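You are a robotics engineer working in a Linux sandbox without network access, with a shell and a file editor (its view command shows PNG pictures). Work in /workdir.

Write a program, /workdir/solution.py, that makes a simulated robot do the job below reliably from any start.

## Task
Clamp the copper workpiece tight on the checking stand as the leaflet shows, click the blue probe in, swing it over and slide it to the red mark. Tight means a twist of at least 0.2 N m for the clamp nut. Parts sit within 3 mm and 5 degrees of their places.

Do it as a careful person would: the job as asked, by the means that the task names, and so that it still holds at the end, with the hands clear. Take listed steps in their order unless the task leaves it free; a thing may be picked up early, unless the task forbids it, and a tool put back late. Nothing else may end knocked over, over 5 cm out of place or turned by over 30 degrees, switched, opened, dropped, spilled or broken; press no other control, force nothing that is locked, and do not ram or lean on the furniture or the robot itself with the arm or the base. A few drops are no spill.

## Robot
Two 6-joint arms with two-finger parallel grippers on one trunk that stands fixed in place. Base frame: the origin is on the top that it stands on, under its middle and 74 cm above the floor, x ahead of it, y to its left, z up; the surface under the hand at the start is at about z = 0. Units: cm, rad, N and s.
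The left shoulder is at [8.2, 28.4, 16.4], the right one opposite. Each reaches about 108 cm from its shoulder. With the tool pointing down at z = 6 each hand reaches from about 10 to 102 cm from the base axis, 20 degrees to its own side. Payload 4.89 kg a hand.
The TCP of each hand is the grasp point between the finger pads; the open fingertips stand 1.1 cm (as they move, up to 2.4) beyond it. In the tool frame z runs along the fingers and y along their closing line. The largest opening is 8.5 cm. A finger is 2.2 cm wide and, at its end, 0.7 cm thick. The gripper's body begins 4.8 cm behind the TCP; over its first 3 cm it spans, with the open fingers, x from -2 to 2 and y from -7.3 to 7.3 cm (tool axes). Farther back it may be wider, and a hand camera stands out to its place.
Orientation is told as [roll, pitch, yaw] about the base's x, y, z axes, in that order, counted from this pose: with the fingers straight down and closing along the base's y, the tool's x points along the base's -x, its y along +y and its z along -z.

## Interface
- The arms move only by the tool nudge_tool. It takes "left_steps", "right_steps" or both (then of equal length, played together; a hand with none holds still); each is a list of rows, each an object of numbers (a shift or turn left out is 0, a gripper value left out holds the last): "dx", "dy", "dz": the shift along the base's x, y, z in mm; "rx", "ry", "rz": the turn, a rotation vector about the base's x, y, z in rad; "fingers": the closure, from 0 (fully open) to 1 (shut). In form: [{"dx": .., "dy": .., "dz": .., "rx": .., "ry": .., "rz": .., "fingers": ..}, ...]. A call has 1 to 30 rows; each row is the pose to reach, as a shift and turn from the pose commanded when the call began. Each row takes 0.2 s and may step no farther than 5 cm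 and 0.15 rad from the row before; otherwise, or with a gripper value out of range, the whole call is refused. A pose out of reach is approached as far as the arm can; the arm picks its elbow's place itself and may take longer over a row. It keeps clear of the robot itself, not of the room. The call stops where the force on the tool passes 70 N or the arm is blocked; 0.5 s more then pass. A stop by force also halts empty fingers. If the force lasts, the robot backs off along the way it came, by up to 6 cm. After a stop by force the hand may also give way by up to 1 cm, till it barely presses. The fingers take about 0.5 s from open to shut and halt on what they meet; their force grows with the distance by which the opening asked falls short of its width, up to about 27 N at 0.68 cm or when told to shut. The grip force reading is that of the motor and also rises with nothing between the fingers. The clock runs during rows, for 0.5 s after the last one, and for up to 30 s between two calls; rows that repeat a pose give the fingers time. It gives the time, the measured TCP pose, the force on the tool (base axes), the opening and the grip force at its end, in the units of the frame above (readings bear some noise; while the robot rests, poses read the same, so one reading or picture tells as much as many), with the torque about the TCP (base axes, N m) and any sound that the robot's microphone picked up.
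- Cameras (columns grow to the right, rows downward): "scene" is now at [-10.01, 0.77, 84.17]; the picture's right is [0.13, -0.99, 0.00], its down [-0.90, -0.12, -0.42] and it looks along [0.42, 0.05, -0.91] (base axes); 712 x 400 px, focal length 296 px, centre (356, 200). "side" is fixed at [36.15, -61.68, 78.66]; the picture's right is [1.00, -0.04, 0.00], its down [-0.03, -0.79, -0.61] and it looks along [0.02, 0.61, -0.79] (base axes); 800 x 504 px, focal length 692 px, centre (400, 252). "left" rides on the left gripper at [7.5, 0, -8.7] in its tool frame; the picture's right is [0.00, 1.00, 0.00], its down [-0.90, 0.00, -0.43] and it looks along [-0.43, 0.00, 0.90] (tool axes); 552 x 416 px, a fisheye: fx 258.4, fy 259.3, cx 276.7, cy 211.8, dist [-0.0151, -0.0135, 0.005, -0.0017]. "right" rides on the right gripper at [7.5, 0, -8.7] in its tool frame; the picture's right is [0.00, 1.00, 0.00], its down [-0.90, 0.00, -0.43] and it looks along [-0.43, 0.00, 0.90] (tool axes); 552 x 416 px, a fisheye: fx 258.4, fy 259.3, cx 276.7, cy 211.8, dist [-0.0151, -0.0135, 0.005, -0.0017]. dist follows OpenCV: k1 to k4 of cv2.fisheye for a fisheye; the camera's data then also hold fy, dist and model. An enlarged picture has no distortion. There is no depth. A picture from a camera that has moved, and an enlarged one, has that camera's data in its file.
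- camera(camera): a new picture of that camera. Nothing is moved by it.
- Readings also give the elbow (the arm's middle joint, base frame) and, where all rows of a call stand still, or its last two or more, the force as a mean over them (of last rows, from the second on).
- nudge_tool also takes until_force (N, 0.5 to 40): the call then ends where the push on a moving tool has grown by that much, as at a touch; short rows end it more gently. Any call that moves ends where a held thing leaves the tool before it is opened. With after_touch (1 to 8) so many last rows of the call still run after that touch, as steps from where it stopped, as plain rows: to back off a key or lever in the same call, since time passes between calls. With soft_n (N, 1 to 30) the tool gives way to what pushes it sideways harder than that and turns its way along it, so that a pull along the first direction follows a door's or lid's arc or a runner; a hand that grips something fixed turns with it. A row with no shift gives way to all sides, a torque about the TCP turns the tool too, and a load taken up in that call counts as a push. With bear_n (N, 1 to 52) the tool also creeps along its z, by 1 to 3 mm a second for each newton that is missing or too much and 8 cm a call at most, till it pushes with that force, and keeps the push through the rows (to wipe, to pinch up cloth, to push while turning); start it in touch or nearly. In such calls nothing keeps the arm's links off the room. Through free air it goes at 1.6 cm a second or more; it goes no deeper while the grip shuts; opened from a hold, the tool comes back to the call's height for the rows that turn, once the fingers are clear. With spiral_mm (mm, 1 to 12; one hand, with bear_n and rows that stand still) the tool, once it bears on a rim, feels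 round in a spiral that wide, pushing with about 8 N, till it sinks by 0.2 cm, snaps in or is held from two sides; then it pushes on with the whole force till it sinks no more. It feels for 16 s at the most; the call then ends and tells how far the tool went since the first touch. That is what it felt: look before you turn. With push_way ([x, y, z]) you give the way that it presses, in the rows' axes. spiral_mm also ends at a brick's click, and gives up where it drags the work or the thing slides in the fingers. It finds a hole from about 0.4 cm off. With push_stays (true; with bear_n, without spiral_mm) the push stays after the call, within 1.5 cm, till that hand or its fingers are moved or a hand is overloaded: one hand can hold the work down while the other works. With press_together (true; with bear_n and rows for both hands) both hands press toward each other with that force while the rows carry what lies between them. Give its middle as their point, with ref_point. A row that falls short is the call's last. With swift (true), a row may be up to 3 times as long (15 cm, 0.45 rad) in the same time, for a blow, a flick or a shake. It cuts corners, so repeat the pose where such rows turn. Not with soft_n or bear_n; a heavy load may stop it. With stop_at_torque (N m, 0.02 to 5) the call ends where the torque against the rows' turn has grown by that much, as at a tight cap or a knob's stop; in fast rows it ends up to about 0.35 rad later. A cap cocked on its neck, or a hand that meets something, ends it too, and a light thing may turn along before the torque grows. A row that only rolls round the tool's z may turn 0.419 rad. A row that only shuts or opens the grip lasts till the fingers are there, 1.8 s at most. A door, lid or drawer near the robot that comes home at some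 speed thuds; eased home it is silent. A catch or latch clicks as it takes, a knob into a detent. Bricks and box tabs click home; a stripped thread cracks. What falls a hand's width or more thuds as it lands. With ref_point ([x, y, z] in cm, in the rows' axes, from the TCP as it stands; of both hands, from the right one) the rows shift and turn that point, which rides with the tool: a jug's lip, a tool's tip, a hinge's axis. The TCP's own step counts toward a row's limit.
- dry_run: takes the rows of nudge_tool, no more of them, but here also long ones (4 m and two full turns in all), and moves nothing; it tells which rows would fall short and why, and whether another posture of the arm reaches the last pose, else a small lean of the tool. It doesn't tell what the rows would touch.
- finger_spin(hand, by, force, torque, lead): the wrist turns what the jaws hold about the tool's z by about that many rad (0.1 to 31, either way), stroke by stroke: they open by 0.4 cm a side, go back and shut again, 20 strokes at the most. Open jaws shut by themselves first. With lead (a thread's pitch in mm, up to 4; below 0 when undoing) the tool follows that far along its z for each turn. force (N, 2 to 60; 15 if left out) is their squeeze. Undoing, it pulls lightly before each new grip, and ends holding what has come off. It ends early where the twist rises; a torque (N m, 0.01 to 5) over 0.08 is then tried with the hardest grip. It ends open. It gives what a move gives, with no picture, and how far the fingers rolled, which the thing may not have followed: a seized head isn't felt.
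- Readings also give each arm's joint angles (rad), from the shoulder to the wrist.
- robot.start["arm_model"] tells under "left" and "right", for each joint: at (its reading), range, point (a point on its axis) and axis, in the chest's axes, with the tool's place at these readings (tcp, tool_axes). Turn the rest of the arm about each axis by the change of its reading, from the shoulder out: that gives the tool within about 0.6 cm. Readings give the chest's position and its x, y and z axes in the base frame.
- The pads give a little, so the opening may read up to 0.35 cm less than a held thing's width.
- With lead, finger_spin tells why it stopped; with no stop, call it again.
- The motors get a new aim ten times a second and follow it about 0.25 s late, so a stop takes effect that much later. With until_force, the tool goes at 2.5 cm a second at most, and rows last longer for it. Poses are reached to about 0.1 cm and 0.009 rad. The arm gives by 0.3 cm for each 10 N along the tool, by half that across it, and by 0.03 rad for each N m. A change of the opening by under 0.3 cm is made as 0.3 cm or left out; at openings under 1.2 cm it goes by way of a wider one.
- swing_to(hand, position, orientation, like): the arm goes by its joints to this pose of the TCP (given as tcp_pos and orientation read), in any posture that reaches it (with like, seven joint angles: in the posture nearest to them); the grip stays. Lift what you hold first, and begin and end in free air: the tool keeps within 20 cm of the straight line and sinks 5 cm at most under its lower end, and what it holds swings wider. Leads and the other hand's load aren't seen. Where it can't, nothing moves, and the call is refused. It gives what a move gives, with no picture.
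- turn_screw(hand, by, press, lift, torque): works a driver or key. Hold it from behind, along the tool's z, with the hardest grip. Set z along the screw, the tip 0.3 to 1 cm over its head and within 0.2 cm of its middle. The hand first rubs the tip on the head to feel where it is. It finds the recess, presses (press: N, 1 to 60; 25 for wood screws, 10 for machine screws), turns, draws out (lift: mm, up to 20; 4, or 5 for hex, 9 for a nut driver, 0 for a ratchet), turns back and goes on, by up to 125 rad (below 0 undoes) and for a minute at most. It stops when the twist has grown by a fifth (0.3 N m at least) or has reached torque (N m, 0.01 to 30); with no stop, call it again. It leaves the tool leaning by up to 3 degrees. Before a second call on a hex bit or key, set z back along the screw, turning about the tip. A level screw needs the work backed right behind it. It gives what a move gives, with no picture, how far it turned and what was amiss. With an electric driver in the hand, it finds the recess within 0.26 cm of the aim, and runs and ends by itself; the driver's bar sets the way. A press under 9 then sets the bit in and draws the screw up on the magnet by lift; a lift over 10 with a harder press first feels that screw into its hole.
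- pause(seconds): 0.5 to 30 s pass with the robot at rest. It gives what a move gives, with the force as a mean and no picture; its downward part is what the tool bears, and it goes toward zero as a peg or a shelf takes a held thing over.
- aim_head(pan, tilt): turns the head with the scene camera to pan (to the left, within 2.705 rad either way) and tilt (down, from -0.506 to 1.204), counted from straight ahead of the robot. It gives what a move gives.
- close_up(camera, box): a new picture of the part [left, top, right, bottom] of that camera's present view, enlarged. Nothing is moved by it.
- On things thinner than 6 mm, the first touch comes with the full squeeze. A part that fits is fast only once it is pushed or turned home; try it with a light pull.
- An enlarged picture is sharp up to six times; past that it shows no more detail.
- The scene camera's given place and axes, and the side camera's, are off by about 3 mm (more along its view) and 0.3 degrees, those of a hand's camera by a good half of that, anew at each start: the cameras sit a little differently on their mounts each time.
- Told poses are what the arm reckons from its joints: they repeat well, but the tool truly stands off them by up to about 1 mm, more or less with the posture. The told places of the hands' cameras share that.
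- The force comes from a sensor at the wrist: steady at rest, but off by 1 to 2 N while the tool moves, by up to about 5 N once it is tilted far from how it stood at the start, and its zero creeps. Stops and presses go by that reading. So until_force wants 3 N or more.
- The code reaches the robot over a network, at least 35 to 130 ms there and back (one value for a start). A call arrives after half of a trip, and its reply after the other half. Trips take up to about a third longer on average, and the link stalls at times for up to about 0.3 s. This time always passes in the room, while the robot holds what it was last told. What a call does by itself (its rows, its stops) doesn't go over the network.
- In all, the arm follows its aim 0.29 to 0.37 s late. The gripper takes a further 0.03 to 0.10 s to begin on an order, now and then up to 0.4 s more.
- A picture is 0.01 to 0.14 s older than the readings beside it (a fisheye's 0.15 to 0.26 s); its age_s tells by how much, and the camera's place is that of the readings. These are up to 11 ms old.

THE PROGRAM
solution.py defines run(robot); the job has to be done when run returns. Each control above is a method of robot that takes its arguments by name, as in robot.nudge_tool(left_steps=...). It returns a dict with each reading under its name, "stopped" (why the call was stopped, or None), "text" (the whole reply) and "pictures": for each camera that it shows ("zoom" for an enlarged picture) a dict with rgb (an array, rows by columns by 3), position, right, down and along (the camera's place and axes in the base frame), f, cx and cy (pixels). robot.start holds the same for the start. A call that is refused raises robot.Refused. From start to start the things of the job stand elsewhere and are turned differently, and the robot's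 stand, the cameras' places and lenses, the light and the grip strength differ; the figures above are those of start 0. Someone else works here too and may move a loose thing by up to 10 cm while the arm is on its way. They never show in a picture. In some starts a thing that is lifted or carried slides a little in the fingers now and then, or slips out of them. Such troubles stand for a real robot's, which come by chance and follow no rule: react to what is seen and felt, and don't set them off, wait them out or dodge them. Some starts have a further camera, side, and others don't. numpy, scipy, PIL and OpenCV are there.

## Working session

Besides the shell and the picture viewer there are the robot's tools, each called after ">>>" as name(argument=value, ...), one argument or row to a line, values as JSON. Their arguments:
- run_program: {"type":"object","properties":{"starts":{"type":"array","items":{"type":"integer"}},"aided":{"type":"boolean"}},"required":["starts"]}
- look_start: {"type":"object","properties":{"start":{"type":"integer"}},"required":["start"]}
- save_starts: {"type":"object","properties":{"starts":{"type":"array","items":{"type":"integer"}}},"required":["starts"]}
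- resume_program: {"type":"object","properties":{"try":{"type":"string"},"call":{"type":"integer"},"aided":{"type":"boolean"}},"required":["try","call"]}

Start 0 reads:
clock: 0.0
left_tcp_pos: [59.78, 36.94, 31.0]
left_orientation: [0.0, 0.0, 0.0]
left_contact_force: [0.0, 0.0, 0.0]
left_moment: [0.0, 0.0, 0.0]
left_grip_width: 8.52
left_grasp_force: 0.1
left_joint angles: [-0.157, 0.077, 0.0, 1.585, 1.662, 1.571, -0.157]
left_elbow: [9.41, 41.8, 58.81]
right_tcp_pos: [53.7, -16.32, 36.79]
right_orientation: [0.0, 0.0, 0.0]
right_contact_force: [0.0, 0.0, 0.0]
right_moment: [0.0, 0.0, 0.0]
right_grip_width: 8.52
right_grasp_force: 0.1
right_joint angles: [0.244, 0.079, 0.0, 1.436, 1.515, 1.571, 0.244]
right_elbow: [9.09, -40.51, 58.79]
chest position: [-0.01, 0.0, 16.4]
chest axes: [[1.0, 0.0, 0.0], [0.0, 1.0, 0.0], [0.0, 0.0, 1.0]]
head pan, tilt: [0.127, 1.14]
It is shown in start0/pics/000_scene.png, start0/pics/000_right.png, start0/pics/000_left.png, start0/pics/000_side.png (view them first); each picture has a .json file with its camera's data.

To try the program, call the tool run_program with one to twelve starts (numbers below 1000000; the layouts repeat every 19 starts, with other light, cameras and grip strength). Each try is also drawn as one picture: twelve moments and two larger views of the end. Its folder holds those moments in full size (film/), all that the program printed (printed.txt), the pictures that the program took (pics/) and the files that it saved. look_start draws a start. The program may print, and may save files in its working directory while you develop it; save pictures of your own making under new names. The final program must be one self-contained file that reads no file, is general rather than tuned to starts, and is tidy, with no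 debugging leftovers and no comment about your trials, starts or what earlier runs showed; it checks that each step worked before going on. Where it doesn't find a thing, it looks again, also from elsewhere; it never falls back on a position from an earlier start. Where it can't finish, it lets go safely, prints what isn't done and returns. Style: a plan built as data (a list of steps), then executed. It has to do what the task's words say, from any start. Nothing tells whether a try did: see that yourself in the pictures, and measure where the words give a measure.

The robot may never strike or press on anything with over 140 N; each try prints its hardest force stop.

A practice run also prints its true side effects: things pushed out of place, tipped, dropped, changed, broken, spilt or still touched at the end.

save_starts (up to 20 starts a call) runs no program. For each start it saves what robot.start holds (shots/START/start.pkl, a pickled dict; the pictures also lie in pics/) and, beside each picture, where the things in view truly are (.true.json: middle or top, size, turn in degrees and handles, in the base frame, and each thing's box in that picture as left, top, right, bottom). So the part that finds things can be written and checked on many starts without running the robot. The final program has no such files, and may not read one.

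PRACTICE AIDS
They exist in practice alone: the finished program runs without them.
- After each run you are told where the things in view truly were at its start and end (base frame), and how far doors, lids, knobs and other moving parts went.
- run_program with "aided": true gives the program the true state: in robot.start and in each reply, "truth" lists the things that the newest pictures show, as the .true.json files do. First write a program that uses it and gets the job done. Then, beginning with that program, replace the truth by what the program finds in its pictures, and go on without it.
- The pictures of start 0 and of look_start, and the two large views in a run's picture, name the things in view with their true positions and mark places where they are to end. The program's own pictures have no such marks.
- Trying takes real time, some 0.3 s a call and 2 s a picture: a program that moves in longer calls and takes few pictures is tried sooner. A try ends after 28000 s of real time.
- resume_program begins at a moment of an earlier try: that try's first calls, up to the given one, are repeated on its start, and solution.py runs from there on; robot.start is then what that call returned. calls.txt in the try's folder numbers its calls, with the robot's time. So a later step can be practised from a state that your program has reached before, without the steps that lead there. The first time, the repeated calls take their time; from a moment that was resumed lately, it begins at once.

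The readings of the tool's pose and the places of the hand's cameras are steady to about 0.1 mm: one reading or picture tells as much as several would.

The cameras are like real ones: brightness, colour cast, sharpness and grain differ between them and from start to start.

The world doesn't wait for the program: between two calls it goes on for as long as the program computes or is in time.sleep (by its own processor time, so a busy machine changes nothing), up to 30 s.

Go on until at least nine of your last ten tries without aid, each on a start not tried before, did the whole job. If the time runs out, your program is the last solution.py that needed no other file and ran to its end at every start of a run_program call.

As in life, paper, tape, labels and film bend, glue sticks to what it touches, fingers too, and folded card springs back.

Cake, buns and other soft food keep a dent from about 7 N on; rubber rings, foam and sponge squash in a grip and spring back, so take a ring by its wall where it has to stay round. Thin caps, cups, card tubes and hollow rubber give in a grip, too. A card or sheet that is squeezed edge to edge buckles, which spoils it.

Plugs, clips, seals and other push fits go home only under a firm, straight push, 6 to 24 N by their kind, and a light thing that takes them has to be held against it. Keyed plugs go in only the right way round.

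```bash
cd /workdir; ls -laR . | head -60; cat start0/pics/*.json | head -150
```

```text
.:
total 16
drwxr-xr-x  4 agent agent 4096 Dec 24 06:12 .
drwxr-xr-x 22 root  root  4096 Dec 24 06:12 ..
drwxr-xr-x  2 agent agent 4096 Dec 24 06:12 pics
drwxr-xr-x  3 agent agent 4096 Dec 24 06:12 start0

./pics:
total 8
drwxr-xr-x 2 agent agent 4096 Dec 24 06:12 .
drwxr-xr-x 4 agent agent 4096 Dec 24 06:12 ..

./start0:
total 12
drwxr-xr-x 3 agent agent 4096 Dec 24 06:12 .
drwxr-xr-x 4 agent agent 4096 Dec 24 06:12 ..
drwxr-xr-x 2 agent agent 4096 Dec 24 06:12 pics

./start0/pics:
total 1500
drwxr-xr-x 2 agent agent   4096 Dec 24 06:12 .
drwxr-xr-x 3 agent agent   4096 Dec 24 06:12 ..
-rw-r--r-- 1 agent agent    268 Jan  1  1970 000_left.json
-rw-r--r-- 1 agent agent 288890 Jan  1  1970 000_left.png
-rw-r--r-- 1 agent agent    269 Jan  1  1970 000_right.json
-rw-r--r-- 1 agent agent 331901 Jan  1  1970 000_right.png
-rw-r--r-- 1 agent agent    193 Jan  1  1970 000_scene.json
-rw-r--r-- 1 agent agent 408700 Jan  1  1970 000_scene.png
-rw-r--r-- 1 agent agent    196 Jan  1  1970 000_side.json
-rw-r--r-- 1 agent agent 473340 Jan  1  1970 000_side.png
{"position": [52.29, 37.03, 39.81], "right": [-0.0017, 1.0, -0.0005], "down": [0.903, 0.0017, 0.4295], "along": [0.4295, 0.0003, -0.903], "f": 258.4, "cx": 276.7, "cy": 211.8, "fy": 259.3, "dist": [-0.0151, -0.0135, 0.005, -0.0017], "model": "fisheye", "age_s": 0.169}{"position": [46.2, -16.27, 45.59], "right": [-0.0013, 1.0, 0.0008], "down": [0.9025, 0.0008, 0.4305], "along": [0.4305, 0.0013, -0.9025], "f": 258.4, "cx": 276.7, "cy": 211.8, "fy": 259.3, "dist": [-0.0151, -0.0135, 0.005, -0.0017], "model": "fisheye", "age_s": 0.236}{"position": [-10.01, 0.77, 84.17], "right": [0.1267, -0.9919, 0.0], "down": [-0.9009, -0.115, -0.4185], "along":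 [0.4152, 0.053, -0.9082], "f": 295.7, "cx": 356.0, "cy": 200.0, "age_s": 0.026}{"position": [36.15, -61.68, 78.66], "right": [0.9993, -0.0372, 0.0], "down": [-0.0294, -0.7901, -0.6122], "along": [0.0228, 0.6118, -0.7907], "f": 692.4, "cx": 400.0, "cy": 252.0, "age_s": 0.064}
```

View /workdir/start0/pics/000_scene.png

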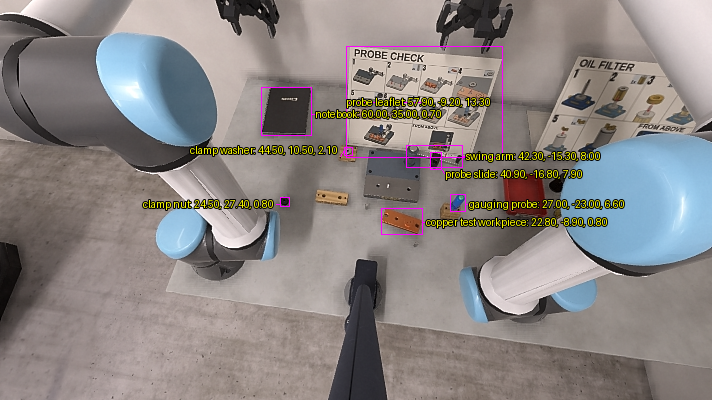

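View /workdir/start0/pics/000_side.png

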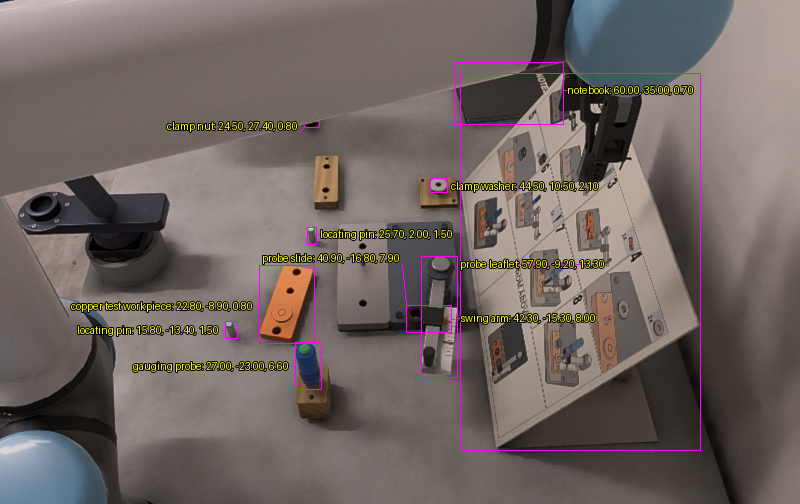

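View /workdir/start0/pics/000_right.png

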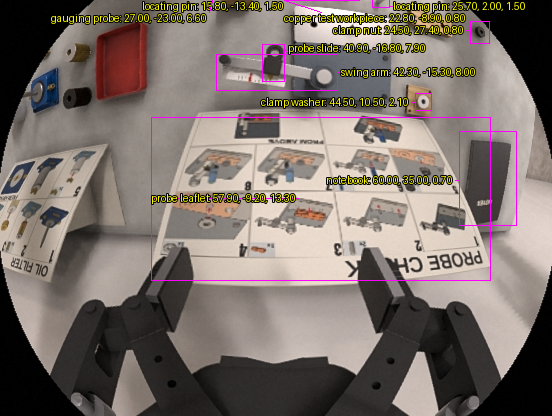

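View /workdir/start0/pics/000_left.png

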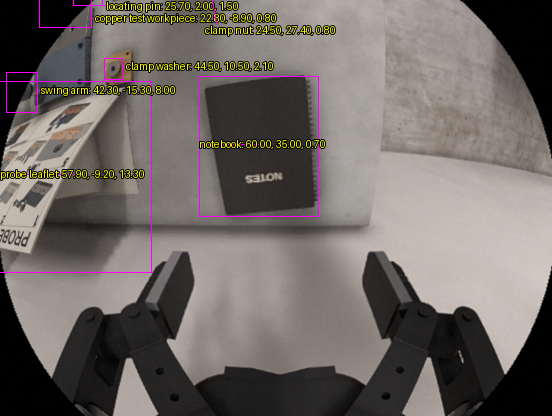

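```bash
cd /workdir; cat > solution.py <<'E'
import numpy as np
from PIL import Image
def run(robot):
    s=robot.start
    print({k:(v if k not in('pictures',) else list(v)) for k,v in s.items()})
    for i,(cam,box) in enumerate([('scene',[340,40,510,160]),('scene',[345,55,425,105]),('scene',[420,55,500,110]),('scene',[345,90,425,150]),('scene',[410,95,495,160]),('scene',[330,130,480,250]),('right',[150,100,500,290]),('side',[200,140,480,430])]):
        r=robot.close_up(camera=cam,box=box)
        print(r['text'])
        print({k:(v.shape if k=='rgb' else v) for k,v in r['pictures']['zoom'].items()})
E
nproc; free -g; python3 -c "import cv2,scipy,numpy;print(cv2.__version__,scipy.__version__,numpy.__version__)"; pip list 2>/dev/null
```

```text
2
               total        used        free      shared  buff/cache   available
Mem:               3           0           3           0           0           3
Swap:              0           0           0
4.12.0 1.16.1 2.3.5
```

>>> run_program(
  starts=[0],
  aided=true,
)

```text
start 0: the program ran to its end; ended at 1 s after 8 calls; force stops 0; side effects: none; picture: runs/001_start0/film.png
truly, at the start (base frame, cm): locating pin middle [25.7, 2.0, 1.5], turned 126.0 degrees; locating pin middle [15.8, -13.4, 1.5], turned -63.0 degrees; copper test workpiece middle [22.8, -8.9, 0.8], turned -103.0 degrees; clamp washer middle [44.5, 10.5, 2.1], turned -90.0 degrees; clamp nut middle [24.5, 27.4, 0.8], turned -8.0 degrees; gauging probe middle [27.0, -23.0, 6.6], turned -90.0 degrees; probe leaflet middle [57.9, -9.2, 13.3], turned -90.0 degrees; notebook middle [60.0, 35.0, 0.7], turned -84.0 degrees; swing arm middle [42.3, -15.3, 8.0], turned to 80.0 degrees (shut 0.0, open 80.0); probe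 slide middle [40.9, -16.8, 7.9], slid to 0.0 (shut 0.0, open 4.2)
truly, at the end (base frame, cm): locating pin middle [25.7, 2.0, 1.5], turned 126.0 degrees; locating pin middle [15.8, -13.4, 1.5], turned -63.0 degrees; copper test workpiece middle [22.8, -8.9, 0.8], turned -103.0 degrees; clamp washer middle [44.5, 10.5, 2.1], turned -90.0 degrees; clamp nut middle [24.5, 27.4, 0.8], turned -8.0 degrees; gauging probe middle [27.0, -23.0, 6.6], turned -90.0 degrees; probe leaflet middle [57.9, -9.2, 13.3], turned -90.0 degrees; notebook middle [60.0, 35.0, 0.7], turned -84.0 degrees; swing arm middle [42.3, -15.3, 8.0], turned to 80.0 degrees (shut 0.0, open 80.0); probe slide middle [40.9, -16.8, 7.9], slid to 0.0 (shut 0.0, open 4.2)
truly, parts that move: swing arm turns from 0 (shut) to 80 (open) degrees: 80 at the start, 80 to 80 on the way, 80 at the end; probe slide slides from 0 (shut) to 42 (open) mm: 0 at the start, 0 to 0 on the way, 0 at the end
.0001, -0.0006], [0.0001, 1.0, 0.0004], [0.0006, 0.0004, -1.0]]}}}
3.33 times; it has an f, cx and cy of its own
{'position': array([-10.01,   0.77,  84.17]), 'right': array([ 0.1267, -0.9919,  0.    ]), 'down': array([-0.9009, -0.115 , -0.4185]), 'along': array([ 0.4152,  0.053 , -0.9082]), 'f': 985.8, 'cx': 126.0, 'cy': 533.3, 'age_s': 0.026, 'rgb': (400, 712, 3)}
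8.00 times; it has an f, cx and cy of its own
{'position': array([-10.01,   0.77,  84.17]), 'right': array([ 0.1267, -0.9919,  0.    ]), 'down': array([-0.9009, -0.115 , -0.4185]), 'along': array([ 0.4152,  0.053 , -0.9082]), 'f': 2365.8, 'cx': 124.0, 'cy': 1160.0, 'age_s': 0.039, 'rgb': (400, 712, 3)}
7.27 times; it has an f, cx and cy of its own
{'position': array([-10.01,   0.77,  84.17]), 'right': array([ 0.1267, -0.9919,  0.    ]), 'down': array([-0.9009, -0.115 , -0.4185]), 'along': array([ 0.4152,  0.053 , -0.9082]), 'f': 2150.7, 'cx': -400.4, 'cy': 1054.5, 'age_s': 0.033, 'rgb': (400, 712, 3)}
6.67 times; it has an f, cx and cy of its own
{'position': array([-10.01,   0.77,  84.17]), 'right': array([ 0.1267, -0.9919,  0.    ]), 'down': array([-0.9009, -0.115 , -0.4185]), 'along': array([ 0.4152,  0.053 , -0.9082]), 'f': 1971.5, 'cx': 162.7, 'cy': 733.3, 'age_s': 0.036, 'rgb': (400, 712, 3)}
6.15 times; it has an f, cx and cy of its own
{'position': array([-10.01,   0.77,  84.17]), 'right': array([ 0.1267, -0.9919,  0.    ]), 'down': array([-0.9009, -0.115 , -0.4185]), 'along': array([ 0.4152,  0.053 , -0.9082]), 'f': 1819.9, 'cx': -237.8, 'cy': 646.2, 'age_s': 0.02, 'rgb': (400, 712, 3)}
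3.33 times; it has an f, cx and cy of its own
{'position': array([-10.01,   0.77,  84.17]), 'right': array([ 0.1267, -0.9919,  0.    ]), 'down': array([-0.9009, -0.115 , -0.4185]), 'along': array([ 0.4152,  0.053 , -0.9082]), 'f': 985.8, 'cx': 192.7, 'cy': 233.3, 'age_s': 0.023, 'rgb': (400, 712, 3)}
1.10 times; it has an f, cx and cy of its own
{'position': array([ 46.2 , -16.28,  45.6 ]), 'right': array([-1.3e-03,  1.0e+00,  9.0e-04]), 'down': array([9.025e-01, 8.000e-04, 4.305e-01]), 'along': array([ 0.4305,  0.0014, -0.9025]), 'f': 283.8, 'cx': 164.8, 'cy': 309.0, 'age_s': 0.216, 'rgb': (552, 552, 3)}
1.74 times; it has an f, cx and cy of its own
{'position': array([ 36.15, -61.68,  78.66]), 'right': array([ 0.9993, -0.0372,  0.    ]), 'down': array([-0.0294, -0.7901, -0.6122]), 'along': array([ 0.0228,  0.6118, -0.7907]), 'f': 1203.3, 'cx': 504.3, 'cy': 194.6, 'age_s': 0.071, 'rgb': (504, 800, 3)}
```

>>> save_starts(
  starts=[0,1,2,3,4,5,6,7,8,9,10,11,12,13,14,15,16,17,18],
)

```text
shots/0: start.pkl, pics/000_scene.true.json, pics/000_right.true.json, pics/000_left.true.json, pics/000_side.true.json
shots/1: start.pkl, pics/000_scene.true.json, pics/000_right.true.json, pics/000_left.true.json, pics/000_side.true.json
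shots/2: start.pkl, pics/000_scene.true.json, pics/000_right.true.json, pics/000_left.true.json, pics/000_side.true.json
shots/3: start.pkl, pics/000_scene.true.json, pics/000_right.true.json, pics/000_left.true.json, pics/000_side.true.json
shots/4: start.pkl, pics/000_scene.true.json, pics/000_right.true.json, pics/000_left.true.json, pics/000_side.true.json
shots/5: start.pkl, pics/000_scene.true.json, pics/000_right.true.json, pics/000_left.true.json, pics/000_side.true.json
shots/6: start.pkl, pics/000_scene.true.json, pics/000_right.true.json, pics/000_left.true.json, pics/000_side.true.json
shots/7: start.pkl, pics/000_scene.true.json, pics/000_right.true.json, pics/000_left.true.json, pics/000_side.true.json
shots/8: start.pkl, pics/000_scene.true.json, pics/000_right.true.json, pics/000_left.true.json, pics/000_side.true.json
shots/9: start.pkl, pics/000_scene.true.json, pics/000_right.true.json, pics/000_left.true.json, pics/000_side.true.json
shots/10: start.pkl, pics/000_scene.true.json, pics/000_right.true.json, pics/000_left.true.json, pics/000_side.true.json
shots/11: start.pkl, pics/000_scene.true.json, pics/000_right.true.json, pics/000_left.true.json, pics/000_side.true.json
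shots/12: start.pkl, pics/000_scene.true.json, pics/000_right.true.json, pics/000_left.true.json, pics/000_side.true.json
shots/13: start.pkl, pics/000_scene.true.json, pics/000_right.true.json, pics/000_left.true.json, pics/000_side.true.json
shots/14: start.pkl, pics/000_scene.true.json, pics/000_right.true.json, pics/000_left.true.json, pics/000_side.true.json
shots/15: start.pkl, pics/000_scene.true.json, pics/000_right.true.json, pics/000_left.true.json, pics/000_side.true.json
shots/16: start.pkl, pics/000_scene.true.json, pics/000_right.true.json, pics/000_left.true.json, pics/000_side.true.json
shots/17: start.pkl, pics/000_scene.true.json, pics/000_right.true.json, pics/000_left.true.json, pics/000_side.true.json
shots/18: start.pkl, pics/000_scene.true.json, pics/000_right.true.json, pics/000_left.true.json, pics/000_side.true.json
```

```bash
cd /workdir; ls -R runs | head -50; head -c 5000 runs/001_start0/printed.txt; cat shots/0/pics/000_side.true.json
```

```text
runs:
001_start0

runs/001_start0:
calls.txt
film
film.png
pics
printed.txt
solution.py

runs/001_start0/film:
00_0s.png
01_0s.png
02_0s.png
03_0s.png
04_0s.png
05_0s.png
06_1s.png
07_1s.png
08_1s.png
09_1s.png
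10_1s.png
11_1s.png

runs/001_start0/pics:
000_left.json
000_left.png
000_right.json
000_right.png
000_scene.json
000_scene.png
000_side.json
000_side.png
001_zoom.json
001_zoom.png
002_zoom.json
002_zoom.png
003_zoom.json
003_zoom.png
004_zoom.json
004_zoom.png
005_zoom.json
005_zoom.png
006_zoom.json
006_zoom.png
007_zoom.json
007_zoom.png
008_zoom.json
008_zoom.png
{'stopped': None, 'text': 'clock: 0.0\nleft_tcp_pos: [59.78, 36.94, 31.0]\nleft_orientation: [0.0, 0.0, 0.0]\nleft_contact_force: [0.0, 0.0, 0.0]\nleft_moment: [0.0, 0.0, 0.0]\nleft_grip_width: 8.52\nleft_grasp_force: 0.1\nleft_joint angles: [-0.157, 0.077, 0.0, 1.585, 1.662, 1.571, -0.157]\nleft_elbow: [9.41, 41.8, 58.81]\nright_tcp_pos: [53.7, -16.32, 36.79]\nright_orientation: [0.0, 0.0, 0.0]\nright_contact_force: [0.0, 0.0, 0.0]\nright_moment: [0.0, 0.0, 0.0]\nright_grip_width: 8.52\nright_grasp_force: 0.1\nright_joint angles: [0.244, 0.079, 0.0, 1.436, 1.515, 1.571, 0.244]\nright_elbow: [9.09, -40.51, 58.79]\nchest position: [-0.01, 0.0, 16.4]\nchest axes: [[1.0, 0.0, 0.0], [0.0, 1.0, 0.0], [0.0, 0.0, 1.0]]\nhead pan, tilt: [0.127, 1.14]', 'clock': 0.0, 'left_tcp_pos': [59.78, 36.94, 31.0], 'left_orientation': [0.0, 0.0, 0.0], 'left_contact_force': [0.0, 0.0, 0.0], 'left_moment': [0.0, 0.0, 0.0], 'left_grip_width': 8.52, 'left_grasp_force': 0.1, 'left_joint angles': [-0.157, 0.077, 0.0, 1.585, 1.662, 1.571, -0.157], 'left_elbow': [9.41, 41.8, 58.81], 'right_tcp_pos': [53.7, -16.32, 36.79], 'right_orientation': [0.0, 0.0, 0.0], 'right_contact_force': [0.0, 0.0, 0.0], 'right_moment': [0.0, 0.0, 0.0], 'right_grip_width': 8.52, 'right_grasp_force': 0.1, 'right_joint angles': [0.244, 0.079, 0.0, 1.436, 1.515, 1.571, 0.244], 'right_elbow': [9.09, -40.51, 58.79], 'chest position': [-0.01, 0.0, 16.4], 'chest axes':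 [[1.0, 0.0, 0.0], [0.0, 1.0, 0.0], [0.0, 0.0, 1.0]], 'head pan, tilt': [0.127, 1.14], 'truth': [{'name': 'locating pin', 'centre': [25.7, 2.0, 1.5], 'size': [1.0, 1.0, 3.0], 'yaw': 126.0, 'tilt': 0, 'foot_top_z': [0.0, 3.0]}, {'name': 'locating pin', 'centre': [15.8, -13.4, 1.5], 'size': [1.0, 1.0, 3.0], 'yaw': -63.0, 'tilt': 0, 'foot_top_z': [0.0, 3.0]}, {'name': 'copper test workpiece', 'centre': [22.8, -8.9, 0.8], 'size': [11.4, 4.4, 1.6], 'yaw': -103.0, 'tilt': 0, 'foot_top_z': [0.0, 1.6]}, {'name': 'clamp washer', 'centre': [44.5, 10.5, 2.1], 'size': [2.6, 2.6, 0.4], 'yaw': -90.0, 'tilt': 0, 'foot_top_z': [1.9, 2.3]}, {'name': 'clamp nut', 'centre': [24.5, 27.4, 0.8], 'size': [2.6, 2.6, 1.5], 'yaw': -8.0, 'tilt': 0, 'foot_top_z': [0.0, 1.5]}, {'name': 'gauging probe', 'centre': [27.0, -23.0, 6.6], 'size': [2.3, 2.3, 12.0], 'yaw': -90.0, 'tilt': 0, 'foot_top_z': [0.6, 12.6]}, {'name': 'probe leaflet', 'centre': [57.9, -9.2, 13.3], 'size': [42.0, 19.3, 26.5], 'yaw': -90.0, 'tilt': 0, 'foot_top_z': [0.0, 26.5]}, {'name': 'notebook', 'centre': [60.0, 35.0, 0.7], 'size': [15.5, 21.0, 1.3], 'yaw': -84.0, 'tilt': 0, 'foot_top_z': [0.0, 1.3]}, {'name': 'swing arm', 'centre': [42.3, -15.3, 8.0], 'handles': [[40.7, -23.2, 10.4]], 'moves': 'turns', 'axis': [0.0, 0.0, 1.0], 'pivot': [43.0, -9.9, 0.0], 'now': 80.0, 'shut_open': [0.0, 80.0]}, {'name': 'probe slide', 'centre': [40.9, -16.8, 7.9], 'handles': [[41.7, -17.0, 8.2]], 'moves': 'slides', 'axis': [-0.17, -0.98, 0.0], 'now': 0.0, 'shut_open': [0.0, 4.2]}], 'pictures': ['scene', 'right', 'left', 'side'], 'arm_model': {'left': {'at': [-0.1576, 0.07749, 0.0, 1.58441, 1.66138, 1.5701, -0.15743], 'range': [[-2.96706, 2.96706], [-1.65806, 1.95477], [0.0, 0.0], [0.03491, 2.86234], [-1.15192, 4.76475], [-2.96706, 2.96706], [-3.05433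, 3.05433]], 'point': [[6.0, 42.0, 0.0], [8.17, 28.37, 0.0], [8.17, 28.37, 0.0], [9.36, 41.83, 42.38], [47.91, 47.95, 38.81], [49.91, 35.41, 38.81], [59.78, 36.97, 28.81]], 'axis': [[0.0, 0.0, -1.0], [-0.1569, 0.9876, 0.0], [0.0, 0.0, 0.0], [-0.1569, 0.9876, 0.0], [0.1569, -0.9876, 0.0], [0.9876, 0.1569, -0.0004], [0.0003, 0.0007, 1.0]], 'slides': [False, False, False, False, False, False, False], 'tcp': [59.77, 36.96, 14.6], 'tool_axes': [[-1.0, -0.0001, 0.0003], [-0.0001, 1.0, -0.0007], [-0.0003, -0.0007, -1.0]]}, 'right': {'at': [0.24365, 0.07854, 0.0, 1.43571, 1.51495, 1.57045, 0.24382], 'range': [[-2.96706, 2.96706], [-1.65806, 1.95477], [0.0, 0.0], [0.03491, 2.86234], [-1.15192, 4.76475], [-2.96706, 2.96706], [-3.05433, 3.05433]], 'point': [[6.0, -42.0, 0.0], [2.67, -28.61, 0.0], [2.67, -28.61, 0.0], [9.06, -40.52, 42.37], [47.05, -31.08, 44.59], [43.98, -18.75, 44.59], [53.69, -16.33, 34.6]], 'axis': [[0.0, 0.0, 1.0], [-0.2412, 0.9705, 0.0], [0.0, 0.0, 0.0], [-0.2412, 0.9705, 0.0], [0.2412, -0.9705, 0.0], [-0.9705, -0.2412, -0.0007], [0.0006, 0.0004, -1.0]], 'slides': [False, False, False, False, False, False, False], 'tcp': [53.7, -16.33, 20.39], 'tool_axes': [[-1.0, 0.0001, -0.0006], [0.0001, 1.0, 0.0004], [0.0006, 0.0004, -1.0]]}}}
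3.33 times; it has an f, cx and cy of its own
{'position': array([-10.01,   0.77,  84.17]), 'right': array([ 0.1267, -0.9919,  0.    ]), 'down': array([-0.9009, -0.115 , -0.4185]), 'along': array([ 0.4152,  0.053 , -0.9082]), 'f': 985.8, 'cx': 126.0, 'cy': 533.3, 'age_s': 0.026, 'rgb': (400, 712, 3)}
8.00 times; it has an f, cx and cy of its own
{'position': array([-10.01,   0.77,  84.17]), 'right': array([ 0.1267, -0.9919,  0.    ]), 'down': array([-0.9009, -0.115 , -0.4185]), 'along': array([{"time_s": 0.0, "things": [{"name": "locating pin", "centre": [25.7, 2.0, 1.5], "size": [1.0, 1.0, 3.0], "yaw": 126.0, "tilt": 0, "foot_top_z": [0.0, 3.0], "box": [307, 227, 316, 244]}, {"name": "locating pin", "centre": [15.8, -13.4, 1.5], "size": [1.0, 1.0, 3.0], "yaw": -63.0, "tilt": 0, "foot_top_z": [0.0, 3.0], "box": [225, 321, 237, 338]}, {"name": "copper test workpiece", "centre": [22.8, -8.9, 0.8], "size": [11.4, 4.4, 1.6], "yaw": -103.0, "tilt": 0, "foot_top_z": [0.0, 1.6], "box": [259, 265, 314, 343]}, {"name": "clamp washer", "centre": [44.5, 10.5, 2.1], "size": [2.6, 2.6, 0.4], "yaw": -90.0, "tilt": 0, "foot_top_z": [1.9, 2.3], "box": [430, 178, 447, 192]}, {"name": "clamp nut", "centre": [24.5, 27.4, 0.8], "size": [2.6, 2.6, 1.5], "yaw": -8.0, "tilt": 0, "foot_top_z": [0.0, 1.5], "box": [304, 121, 319, 127]}, {"name": "gauging probe", "centre": [27.0, -23.0, 6.6], "size": [2.3, 2.3, 12.0], "yaw": -90.0, "tilt": 0, "foot_top_z": [0.6, 12.6], "box": [295, 342, 321, 389]}, {"name": "probe leaflet", "centre": [57.9, -9.2, 13.3], "size": [42.0, 19.3, 26.5], "yaw": -90.0, "tilt": 0, "foot_top_z": [0.0, 26.5], "box": [460, 73, 700, 450]}, {"name": "notebook", "centre": [60.0, 35.0, 0.7], "size": [15.5, 21.0, 1.3], "yaw": -84.0, "tilt": 0, "foot_top_z": [0.0, 1.3], "box": [455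, 62, 563, 124]}, {"name": "swing arm", "centre": [42.3, -15.3, 8.0], "handles": [[40.7, -23.2, 10.4]], "moves": "turns", "axis": [0.0, 0.0, 1.0], "pivot": [43.0, -9.9, 0.0], "now": 80.0, "shut_open": [0.0, 80.0], "box": [421, 256, 457, 377]}, {"name": "probe slide", "centre": [40.9, -16.8, 7.9], "handles": [[41.7, -17.0, 8.2]], "moves": "slides", "axis": [-0.17, -0.98, 0.0], "now": 0.0, "shut_open": [0.0, 4.2], "box": [406, 305, 451, 332]}]}
```

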